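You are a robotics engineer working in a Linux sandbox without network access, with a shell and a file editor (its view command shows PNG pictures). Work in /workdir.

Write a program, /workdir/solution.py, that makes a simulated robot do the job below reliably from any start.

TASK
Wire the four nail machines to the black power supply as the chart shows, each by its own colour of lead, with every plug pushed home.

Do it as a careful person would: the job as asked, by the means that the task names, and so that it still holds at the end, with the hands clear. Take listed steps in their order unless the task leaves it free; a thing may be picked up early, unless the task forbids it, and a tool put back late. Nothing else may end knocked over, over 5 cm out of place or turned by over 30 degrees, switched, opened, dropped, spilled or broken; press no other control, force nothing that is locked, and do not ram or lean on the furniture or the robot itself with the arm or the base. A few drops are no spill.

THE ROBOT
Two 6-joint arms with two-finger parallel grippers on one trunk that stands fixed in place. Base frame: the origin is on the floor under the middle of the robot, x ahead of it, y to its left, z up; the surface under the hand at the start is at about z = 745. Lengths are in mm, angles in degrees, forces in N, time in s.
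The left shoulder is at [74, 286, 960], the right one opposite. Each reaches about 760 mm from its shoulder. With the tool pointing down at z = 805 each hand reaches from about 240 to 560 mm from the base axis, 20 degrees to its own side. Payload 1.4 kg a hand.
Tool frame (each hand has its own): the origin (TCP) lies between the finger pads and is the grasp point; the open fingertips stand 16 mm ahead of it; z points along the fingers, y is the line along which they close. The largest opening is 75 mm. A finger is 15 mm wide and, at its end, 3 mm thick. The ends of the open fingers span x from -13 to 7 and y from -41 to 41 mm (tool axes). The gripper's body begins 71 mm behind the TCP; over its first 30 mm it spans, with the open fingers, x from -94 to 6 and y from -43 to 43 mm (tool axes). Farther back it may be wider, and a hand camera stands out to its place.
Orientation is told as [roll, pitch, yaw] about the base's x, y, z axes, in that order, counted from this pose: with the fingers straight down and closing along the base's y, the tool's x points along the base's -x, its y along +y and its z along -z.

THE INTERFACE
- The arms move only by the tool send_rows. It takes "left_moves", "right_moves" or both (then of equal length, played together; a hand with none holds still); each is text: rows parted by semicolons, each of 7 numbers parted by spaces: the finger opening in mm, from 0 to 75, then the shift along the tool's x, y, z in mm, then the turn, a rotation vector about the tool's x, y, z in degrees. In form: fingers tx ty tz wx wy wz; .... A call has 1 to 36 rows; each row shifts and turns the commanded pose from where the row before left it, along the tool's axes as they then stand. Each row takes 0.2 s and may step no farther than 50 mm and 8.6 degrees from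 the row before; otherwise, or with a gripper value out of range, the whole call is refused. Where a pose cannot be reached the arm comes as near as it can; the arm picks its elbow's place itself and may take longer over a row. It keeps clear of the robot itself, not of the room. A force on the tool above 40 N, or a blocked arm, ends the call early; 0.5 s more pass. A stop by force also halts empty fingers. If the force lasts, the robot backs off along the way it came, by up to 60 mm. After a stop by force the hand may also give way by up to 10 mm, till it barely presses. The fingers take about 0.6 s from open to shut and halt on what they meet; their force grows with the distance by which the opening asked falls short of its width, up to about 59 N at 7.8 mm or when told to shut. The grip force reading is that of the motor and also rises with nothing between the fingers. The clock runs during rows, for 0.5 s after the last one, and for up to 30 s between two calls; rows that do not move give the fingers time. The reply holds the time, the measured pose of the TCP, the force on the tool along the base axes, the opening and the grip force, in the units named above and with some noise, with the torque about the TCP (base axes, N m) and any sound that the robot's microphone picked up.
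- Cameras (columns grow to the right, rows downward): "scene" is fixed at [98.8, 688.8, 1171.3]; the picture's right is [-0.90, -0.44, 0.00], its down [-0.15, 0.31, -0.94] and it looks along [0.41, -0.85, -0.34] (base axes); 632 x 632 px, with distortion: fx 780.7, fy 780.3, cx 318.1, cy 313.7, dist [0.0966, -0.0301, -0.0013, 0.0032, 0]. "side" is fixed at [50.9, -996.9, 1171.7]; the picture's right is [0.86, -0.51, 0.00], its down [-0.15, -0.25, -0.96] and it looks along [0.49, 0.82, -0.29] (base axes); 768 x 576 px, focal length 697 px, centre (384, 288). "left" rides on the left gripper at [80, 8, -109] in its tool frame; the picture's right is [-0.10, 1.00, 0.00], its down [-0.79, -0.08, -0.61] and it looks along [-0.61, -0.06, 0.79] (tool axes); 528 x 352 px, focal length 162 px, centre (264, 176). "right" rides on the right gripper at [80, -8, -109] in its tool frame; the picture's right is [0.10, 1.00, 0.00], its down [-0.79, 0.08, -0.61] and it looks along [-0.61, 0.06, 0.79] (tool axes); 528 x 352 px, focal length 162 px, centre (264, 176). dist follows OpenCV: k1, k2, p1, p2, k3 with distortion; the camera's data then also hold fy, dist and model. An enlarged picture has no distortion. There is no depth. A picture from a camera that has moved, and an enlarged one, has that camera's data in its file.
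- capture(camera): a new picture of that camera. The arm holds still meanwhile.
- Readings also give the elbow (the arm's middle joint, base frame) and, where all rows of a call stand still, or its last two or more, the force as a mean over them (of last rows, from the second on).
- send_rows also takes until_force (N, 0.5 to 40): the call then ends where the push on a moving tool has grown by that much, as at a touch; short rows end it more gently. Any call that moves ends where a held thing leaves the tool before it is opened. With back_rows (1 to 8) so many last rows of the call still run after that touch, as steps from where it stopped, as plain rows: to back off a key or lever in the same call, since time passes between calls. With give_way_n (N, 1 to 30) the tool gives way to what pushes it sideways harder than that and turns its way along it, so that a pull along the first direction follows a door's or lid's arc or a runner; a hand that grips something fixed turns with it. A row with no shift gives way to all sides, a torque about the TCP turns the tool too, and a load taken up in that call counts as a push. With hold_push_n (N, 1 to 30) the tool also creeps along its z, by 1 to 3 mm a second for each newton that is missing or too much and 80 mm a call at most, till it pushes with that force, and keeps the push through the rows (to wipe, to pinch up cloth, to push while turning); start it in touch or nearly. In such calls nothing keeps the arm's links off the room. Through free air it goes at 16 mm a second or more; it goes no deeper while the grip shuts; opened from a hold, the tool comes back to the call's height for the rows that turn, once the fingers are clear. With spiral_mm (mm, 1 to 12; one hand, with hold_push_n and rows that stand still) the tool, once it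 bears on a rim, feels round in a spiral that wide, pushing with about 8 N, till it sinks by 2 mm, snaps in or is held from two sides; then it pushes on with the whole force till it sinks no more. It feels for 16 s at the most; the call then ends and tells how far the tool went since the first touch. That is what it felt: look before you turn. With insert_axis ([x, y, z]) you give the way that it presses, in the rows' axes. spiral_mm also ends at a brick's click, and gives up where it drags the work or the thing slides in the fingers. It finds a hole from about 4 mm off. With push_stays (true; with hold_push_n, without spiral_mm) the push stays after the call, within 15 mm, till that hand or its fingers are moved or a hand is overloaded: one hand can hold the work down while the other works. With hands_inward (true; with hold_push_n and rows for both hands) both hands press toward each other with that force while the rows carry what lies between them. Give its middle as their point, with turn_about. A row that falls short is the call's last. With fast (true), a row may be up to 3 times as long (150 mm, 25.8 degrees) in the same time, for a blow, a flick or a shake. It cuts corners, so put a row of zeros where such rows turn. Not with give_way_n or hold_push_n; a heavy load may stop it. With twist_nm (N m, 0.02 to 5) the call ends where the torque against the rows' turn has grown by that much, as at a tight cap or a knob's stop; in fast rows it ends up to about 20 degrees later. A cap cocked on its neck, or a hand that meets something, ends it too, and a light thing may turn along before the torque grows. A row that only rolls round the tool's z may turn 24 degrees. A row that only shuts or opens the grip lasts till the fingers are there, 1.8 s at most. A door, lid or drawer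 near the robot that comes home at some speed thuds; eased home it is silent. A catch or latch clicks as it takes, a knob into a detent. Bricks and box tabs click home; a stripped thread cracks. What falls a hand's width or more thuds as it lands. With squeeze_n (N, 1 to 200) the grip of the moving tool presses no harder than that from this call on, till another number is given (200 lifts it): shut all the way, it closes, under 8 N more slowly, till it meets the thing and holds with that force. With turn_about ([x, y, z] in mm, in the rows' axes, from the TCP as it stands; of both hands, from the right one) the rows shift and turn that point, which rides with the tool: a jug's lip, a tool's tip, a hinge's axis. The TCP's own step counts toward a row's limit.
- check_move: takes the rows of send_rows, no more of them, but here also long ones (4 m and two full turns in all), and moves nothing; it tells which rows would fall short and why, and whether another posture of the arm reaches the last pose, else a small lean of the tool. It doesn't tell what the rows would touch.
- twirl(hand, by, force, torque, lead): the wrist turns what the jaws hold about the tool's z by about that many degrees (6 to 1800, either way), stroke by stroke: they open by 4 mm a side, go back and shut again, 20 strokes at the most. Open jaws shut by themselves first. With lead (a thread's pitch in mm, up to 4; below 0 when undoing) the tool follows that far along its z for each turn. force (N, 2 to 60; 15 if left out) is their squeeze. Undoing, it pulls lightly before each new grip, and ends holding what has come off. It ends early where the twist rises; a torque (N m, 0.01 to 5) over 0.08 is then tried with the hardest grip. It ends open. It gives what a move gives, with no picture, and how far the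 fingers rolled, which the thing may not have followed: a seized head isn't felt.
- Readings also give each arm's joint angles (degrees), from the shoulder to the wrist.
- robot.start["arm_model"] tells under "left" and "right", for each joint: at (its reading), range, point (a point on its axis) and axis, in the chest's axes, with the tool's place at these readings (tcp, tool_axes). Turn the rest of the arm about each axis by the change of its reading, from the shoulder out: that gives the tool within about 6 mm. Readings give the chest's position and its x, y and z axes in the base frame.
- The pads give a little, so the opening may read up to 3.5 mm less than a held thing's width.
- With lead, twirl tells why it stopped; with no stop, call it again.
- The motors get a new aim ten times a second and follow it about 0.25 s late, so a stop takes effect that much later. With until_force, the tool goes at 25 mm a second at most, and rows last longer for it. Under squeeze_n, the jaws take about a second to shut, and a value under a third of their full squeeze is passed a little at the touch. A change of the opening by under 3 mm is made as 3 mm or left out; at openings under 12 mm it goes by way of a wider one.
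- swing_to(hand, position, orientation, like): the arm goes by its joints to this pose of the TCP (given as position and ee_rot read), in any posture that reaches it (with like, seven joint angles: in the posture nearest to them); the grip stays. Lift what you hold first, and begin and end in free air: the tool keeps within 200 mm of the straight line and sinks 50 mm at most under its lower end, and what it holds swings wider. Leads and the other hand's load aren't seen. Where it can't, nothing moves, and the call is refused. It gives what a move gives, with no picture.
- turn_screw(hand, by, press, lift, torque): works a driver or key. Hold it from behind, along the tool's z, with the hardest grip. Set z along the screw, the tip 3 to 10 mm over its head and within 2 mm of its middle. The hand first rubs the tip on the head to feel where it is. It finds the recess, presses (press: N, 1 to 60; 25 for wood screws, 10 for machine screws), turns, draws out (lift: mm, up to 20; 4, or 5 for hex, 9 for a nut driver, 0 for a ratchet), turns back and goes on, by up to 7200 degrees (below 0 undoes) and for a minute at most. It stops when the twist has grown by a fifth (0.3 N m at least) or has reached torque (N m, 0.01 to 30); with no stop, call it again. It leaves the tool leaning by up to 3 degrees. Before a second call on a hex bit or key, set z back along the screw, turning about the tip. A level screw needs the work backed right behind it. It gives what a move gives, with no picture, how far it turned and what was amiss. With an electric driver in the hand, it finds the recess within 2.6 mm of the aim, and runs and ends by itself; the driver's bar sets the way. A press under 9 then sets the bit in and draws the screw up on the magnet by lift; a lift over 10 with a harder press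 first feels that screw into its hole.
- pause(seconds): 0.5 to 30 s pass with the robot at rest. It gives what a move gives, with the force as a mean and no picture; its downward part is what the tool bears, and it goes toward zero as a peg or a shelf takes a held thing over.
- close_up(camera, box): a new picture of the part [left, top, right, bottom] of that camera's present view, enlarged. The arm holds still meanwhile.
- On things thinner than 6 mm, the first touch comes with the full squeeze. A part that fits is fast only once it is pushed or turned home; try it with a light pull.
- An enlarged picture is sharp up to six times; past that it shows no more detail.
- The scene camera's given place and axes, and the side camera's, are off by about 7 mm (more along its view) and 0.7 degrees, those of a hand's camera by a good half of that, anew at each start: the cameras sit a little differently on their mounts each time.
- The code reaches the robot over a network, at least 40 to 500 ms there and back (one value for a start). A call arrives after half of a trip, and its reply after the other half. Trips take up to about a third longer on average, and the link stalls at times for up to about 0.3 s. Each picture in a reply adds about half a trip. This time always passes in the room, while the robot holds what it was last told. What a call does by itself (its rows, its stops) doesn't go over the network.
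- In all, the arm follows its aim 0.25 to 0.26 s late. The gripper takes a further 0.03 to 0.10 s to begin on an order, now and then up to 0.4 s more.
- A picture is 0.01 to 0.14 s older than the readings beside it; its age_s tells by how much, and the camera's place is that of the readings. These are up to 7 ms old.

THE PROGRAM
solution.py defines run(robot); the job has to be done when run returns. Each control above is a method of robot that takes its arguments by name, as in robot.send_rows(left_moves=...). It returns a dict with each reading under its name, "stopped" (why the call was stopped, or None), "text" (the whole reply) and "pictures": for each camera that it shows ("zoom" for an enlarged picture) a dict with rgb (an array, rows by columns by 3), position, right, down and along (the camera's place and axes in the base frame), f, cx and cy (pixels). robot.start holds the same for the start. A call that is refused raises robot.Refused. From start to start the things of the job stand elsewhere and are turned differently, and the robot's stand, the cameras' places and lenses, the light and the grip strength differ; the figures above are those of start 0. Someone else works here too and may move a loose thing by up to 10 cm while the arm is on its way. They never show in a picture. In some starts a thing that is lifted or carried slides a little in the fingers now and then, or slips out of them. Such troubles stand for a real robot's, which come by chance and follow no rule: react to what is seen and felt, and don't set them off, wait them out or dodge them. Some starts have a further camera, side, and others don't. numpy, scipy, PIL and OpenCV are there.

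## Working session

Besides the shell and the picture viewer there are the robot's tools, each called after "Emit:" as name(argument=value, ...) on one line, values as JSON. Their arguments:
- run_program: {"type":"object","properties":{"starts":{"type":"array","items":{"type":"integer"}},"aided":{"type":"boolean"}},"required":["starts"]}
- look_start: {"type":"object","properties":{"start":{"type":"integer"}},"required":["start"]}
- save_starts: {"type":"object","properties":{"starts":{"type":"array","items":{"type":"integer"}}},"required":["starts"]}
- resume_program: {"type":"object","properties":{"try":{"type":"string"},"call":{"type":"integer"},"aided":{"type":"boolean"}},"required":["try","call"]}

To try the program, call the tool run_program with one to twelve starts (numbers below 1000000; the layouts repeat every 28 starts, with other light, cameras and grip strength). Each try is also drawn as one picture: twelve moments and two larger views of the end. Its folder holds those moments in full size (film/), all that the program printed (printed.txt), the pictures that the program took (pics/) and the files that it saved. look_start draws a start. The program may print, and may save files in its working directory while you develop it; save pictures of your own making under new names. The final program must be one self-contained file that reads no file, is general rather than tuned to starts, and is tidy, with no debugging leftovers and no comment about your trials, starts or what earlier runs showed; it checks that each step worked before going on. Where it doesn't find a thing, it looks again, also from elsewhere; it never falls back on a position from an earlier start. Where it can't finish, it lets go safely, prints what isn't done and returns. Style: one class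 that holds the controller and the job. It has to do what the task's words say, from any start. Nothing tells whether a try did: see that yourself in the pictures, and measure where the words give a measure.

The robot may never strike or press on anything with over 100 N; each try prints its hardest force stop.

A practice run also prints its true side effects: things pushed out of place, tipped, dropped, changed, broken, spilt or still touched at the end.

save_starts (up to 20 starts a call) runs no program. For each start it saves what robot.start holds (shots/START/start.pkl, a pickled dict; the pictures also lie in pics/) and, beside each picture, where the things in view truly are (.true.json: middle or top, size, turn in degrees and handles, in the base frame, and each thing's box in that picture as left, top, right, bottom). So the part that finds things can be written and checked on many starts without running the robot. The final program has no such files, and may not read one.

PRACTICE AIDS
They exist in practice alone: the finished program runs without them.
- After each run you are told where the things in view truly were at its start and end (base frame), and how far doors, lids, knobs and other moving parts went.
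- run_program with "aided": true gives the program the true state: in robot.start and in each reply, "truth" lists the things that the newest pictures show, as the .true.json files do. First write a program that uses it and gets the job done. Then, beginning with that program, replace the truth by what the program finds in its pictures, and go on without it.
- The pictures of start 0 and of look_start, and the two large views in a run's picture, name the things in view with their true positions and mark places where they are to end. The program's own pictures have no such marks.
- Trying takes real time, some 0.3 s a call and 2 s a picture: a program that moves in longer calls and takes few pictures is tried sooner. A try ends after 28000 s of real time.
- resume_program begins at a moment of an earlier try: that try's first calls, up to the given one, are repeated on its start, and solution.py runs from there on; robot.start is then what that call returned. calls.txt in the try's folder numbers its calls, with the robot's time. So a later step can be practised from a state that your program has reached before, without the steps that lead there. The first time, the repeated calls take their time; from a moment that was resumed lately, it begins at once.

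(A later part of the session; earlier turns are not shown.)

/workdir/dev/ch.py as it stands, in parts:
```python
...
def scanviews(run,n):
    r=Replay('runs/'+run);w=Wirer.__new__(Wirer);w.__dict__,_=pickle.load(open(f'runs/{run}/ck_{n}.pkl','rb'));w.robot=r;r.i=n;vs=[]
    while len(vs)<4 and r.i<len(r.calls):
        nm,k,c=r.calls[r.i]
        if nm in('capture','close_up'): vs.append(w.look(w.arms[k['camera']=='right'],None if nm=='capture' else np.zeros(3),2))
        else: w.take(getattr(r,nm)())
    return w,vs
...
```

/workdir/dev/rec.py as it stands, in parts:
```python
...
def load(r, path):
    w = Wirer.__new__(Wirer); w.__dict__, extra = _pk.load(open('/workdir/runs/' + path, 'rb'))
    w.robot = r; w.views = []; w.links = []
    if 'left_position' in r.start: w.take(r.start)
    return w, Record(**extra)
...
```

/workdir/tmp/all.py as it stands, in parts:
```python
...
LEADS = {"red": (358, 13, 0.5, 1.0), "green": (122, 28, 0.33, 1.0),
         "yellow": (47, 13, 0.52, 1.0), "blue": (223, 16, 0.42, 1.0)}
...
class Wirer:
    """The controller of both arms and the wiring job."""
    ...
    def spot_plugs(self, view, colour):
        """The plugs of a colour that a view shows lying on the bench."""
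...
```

View /workdir/tmp/m.png

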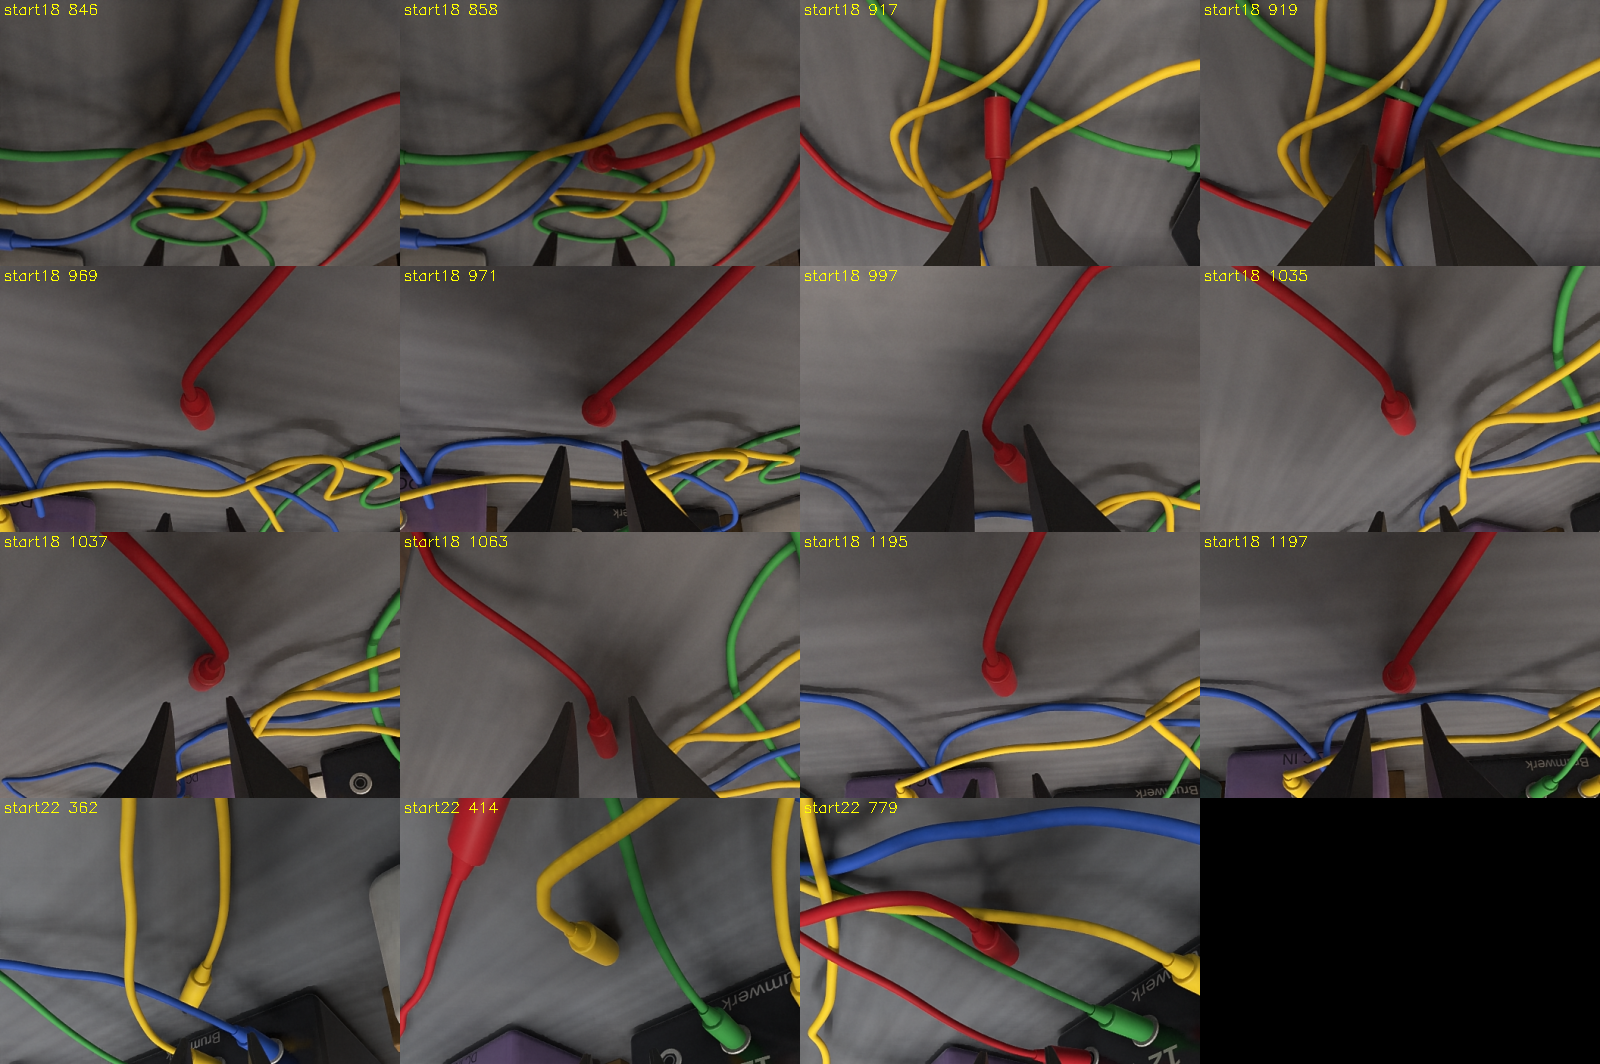

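```bash
cd /workdir && cat dev/ch.py dev/replay.py dev/top.py dev/ed.py; python3 - <<'E'
import pickle
s,c=pickle.load(open('/workdir/runs/021_start18/rec.pkl','rb'))
for t in c[965][2]['truth']:
    if 'red' in t['name']: print({k:(v if not isinstance(v,list) or len(v)<8 else len(v)) for k,v in t.items()})
E
```

```text
# ch.py run:ck,...  re-run choose on recorded scans and draw it
from replay import *
def scanviews(run,n):
    r=Replay('runs/'+run);w=Wirer.__new__(Wirer);w.__dict__,_=pickle.load(open(f'runs/{run}/ck_{n}.pkl','rb'));w.robot=r;r.i=n;vs=[]
    while len(vs)<4 and r.i<len(r.calls):
        nm,k,c=r.calls[r.i]
        if nm in('capture','close_up'): vs.append(w.look(w.arms[k['camera']=='right'],None if nm=='capture' else np.zeros(3),2))
        else: w.take(getattr(r,nm)())
    return w,vs
if __name__=='__main__':
  I,L=[],[]
  Wirer.log=lambda s,*a:None
  for a in sys.argv[1:]:
    run,sel=a.split(':')
    for n in sel.split(','):
        w,vs=scanviews(run,int(n));t=time.time();m=w.choose(vs,True);t=time.time()-t;b=w.mosaic(vs);im=b.rgb.copy()
        P=lambda p:tuple(project(b,p).round().astype(int).tolist())
        for i in w.inlets:
            for mv in {id(mv.hold):mv for mv in w.moves(vs,b,i,True)}.values():
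                    h,k=mv.hold,mv.style.hold
                    if not mv.plug.scores[0]: cv2.drawMarker(im,P(mv.plug.shoulder),(255,128,0))
                    cv2.circle(im,P(h.shoulder+k*h.axis),4,(0,0,0) if h.covered else (255,0,255) if h.crowding>.2 else (255,255,255),1)
        if m:
            print(run,n,round(t),m.plug.colour,m.socket.name,m.arm.name,list(vars(m.style).values()),round(m.cost,1))
            cv2.circle(im,P(m.hold.shoulder+m.style.hold*m.hold.axis),12,(0,255,255),2)
            if m.rest: cv2.arrowedLine(im,P(m.rest.shoulder-38*m.rest.axis),P(m.rest.shoulder),(0,255,255),2,tipLength=.3)
        I.append(im[:360,160:960,::-1].copy());L.append(f'{run} {n}')
  mont(I,2,'tmp/m.png',800,L)
import pickle,cv2,glob,sys,numpy as np,time
sys.path.insert(0,'/workdir/dev');from mont import mont
np.set_printoptions(precision=2,suppress=True,linewidth=200)
exec(compile(''.join(open(f).read() for f in sorted(glob.glob('/workdir/src/*.py'))),'/workdir/tmp/all.py','exec'))
open('/workdir/tmp/all.py','w').write(''.join(open(f).read() for f in sorted(glob.glob('/workdir/src/*.py'))))
class End(Exception): pass
class Replay:
    class Refused(Exception): pass
    def __init__(s,run): s.start,s.calls=pickle.load(open(run+'/rec.pkl','rb'));s.i=0
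    def __getattr__(s,name):
        if name.startswith('__'): raise AttributeError(name)
        def f(**k):
            if s.i>=len(s.calls): raise End()
            n,kk,r=s.calls[s.i];s.i+=1
            if n!=name: raise End(f'{s.i}: {n} != {name}')
            r=dict(r);r['pictures']={n:{a:(cv2.imdecode(b,1) if a=='rgb' else b) for a,b in p.items()} for n,p in r['pictures'].items()}
            s.last=r;return r
        return f
import re as _re
def at(run,call,cache={}):
    """Wirer state of the last checkpoint before `call`, with readings just before that call."""
    run='/workdir/runs/'+run
    if run not in cache: cache[run]=Replay(run)
    r=cache[run];cks=sorted(int(_re.findall(r'ck_(\d+)',f)[0]) for f in glob.glob(run+'/ck_[0-9]*.pkl'))
    n=max([c for c in cks if c<call] or cks[:1])
    w=Wirer.__new__(Wirer);w.__dict__,_=pickle.load(open(f'{run}/ck_{n}.pkl','rb'));w.robot=r
    for nm,k,c in r.calls[min(n,max(0,call-9)):call-1]:
        if nm=='send_rows': w.take(c)
    r.i=call-1;return w
def view_at(run,call):
    w=at(run,call);nm,k,c=w.robot.calls[call-1]
    return w,w.look(w.arms[k['camera']=='right'],None if nm=='capture' else np.zeros(3),2)
Wirer.log=lambda s,*a:print(*a)
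Wirer.ck=lambda s:None
log=print
# top.py cols run[:ck list]: top-down mosaic of the scan after each checkpoint
from ch import *
import re
I,L=[],[]
for a in sys.argv[2:]:
    a=a.split(':');run=a[0];cks=sorted(int(re.findall(r'ck_(\d+)',f)[0]) for f in glob.glob(f'runs/{run}/ck_[0-9]*.pkl'))
    sel=[int(x) for x in a[1].split(',')] if a[1:] else cks
    for n in sel:
        n=cks[n] if n<0 else max([c for c in cks if c<=n] or cks[:1])
        w,vs=scanviews(run,n)
        if vs: I.append(w.mosaic(vs).rgb[:370,130:990,::-1].copy());L.append(f'{run} {n}')
c=int(sys.argv[1]);mont(I,c,'tmp/m.png',min(700,1500//c),L)
def sub(f,a,b):
    f='/workdir/src/'+f+'.py';s=open(f).read();assert s.count(a)==1,(s.count(a),a);open(f,'w').write(s.replace(a,b))
def span(f,a,b,new):
    f='/workdir/src/'+f+'.py';s=open(f).read();i=s.index(a);j=s.index(b,i+1) if b else len(s);open(f,'w').write(s[:i]+new+s[j:])
{'name': 'red lead', 'centre': [313.0, 122.0, 758.0], 'corners': [[436.0, 357.0, 778.0], [381.0, 332.0, 770.0], [287.0, -74.0, 750.0], [362.0, -101.0, 766.0]], 'top_z': 778.0}
{'name': 'red plug', 'centre': [458.0, 358.0, 779.0], 'size': [12.0, 12.0, 48.0], 'yaw': -86.0, 'tilt': 91, 'foot_top_z': [770.0, 787.0]}
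{'name': 'red plug', 'centre': [379.0, -92.0, 757.0], 'size': [12.0, 12.0, 48.0], 'yaw': 112.0, 'tilt': 65, 'foot_top_z': [740.0, 774.0]}
```

```bash
cd /workdir && export OMP_NUM_THREADS=1 OPENBLAS_NUM_THREADS=1 && cat > dev/cache.py <<'E'
# cache.py part RUN...: scans, flat plug fits and truth of every checkpoint
from ch import *
import re
Wirer.log=lambda s,*a:None
for run in sys.argv[2:][int(sys.argv[1])::2]:
    out=[]
    for n in sorted(int(re.findall(r'ck_(\d+)',f)[0]) for f in glob.glob(f'runs/{run}/ck_[0-9]*.pkl')):
        w,vs=scanviews(run,n)
        if len(vs)<2: continue
        T={}
        for nm,k,c in w.robot.calls[n:w.robot.i]:
            if nm=='close_up' or nm=='capture':
                for t in c.get('truth',[]):
                    if t['name'].endswith('plug'): T[t['name'],tuple(np.round(np.array(t['centre'])/4))]=t
        found=[(i,p) for c in LEADS for i,v in enumerate(vs) for p in w.spot_plugs(v,c)]
        d=dict(w.__dict__);d.pop('robot');out.append((n,d,vs,found,list(T.values())))
    pickle.dump(out,open(f'tmp/sc_{run}.pkl','wb'));print(run,len(out),flush=True)
E
R=$(cd runs; ls -d 021_*); (timeout 570 python3 dev/cache.py 0 $R & timeout 570 python3 dev/cache.py 1 $R; wait)
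```

```text
021_start14 11
021_start13 18
021_start16 11
021_start15 15
021_start17 12
021_start18 41
021_start19 33
021_start20 14
021_start21 11
021_start23 13
021_start22 28
021_start24 19
```

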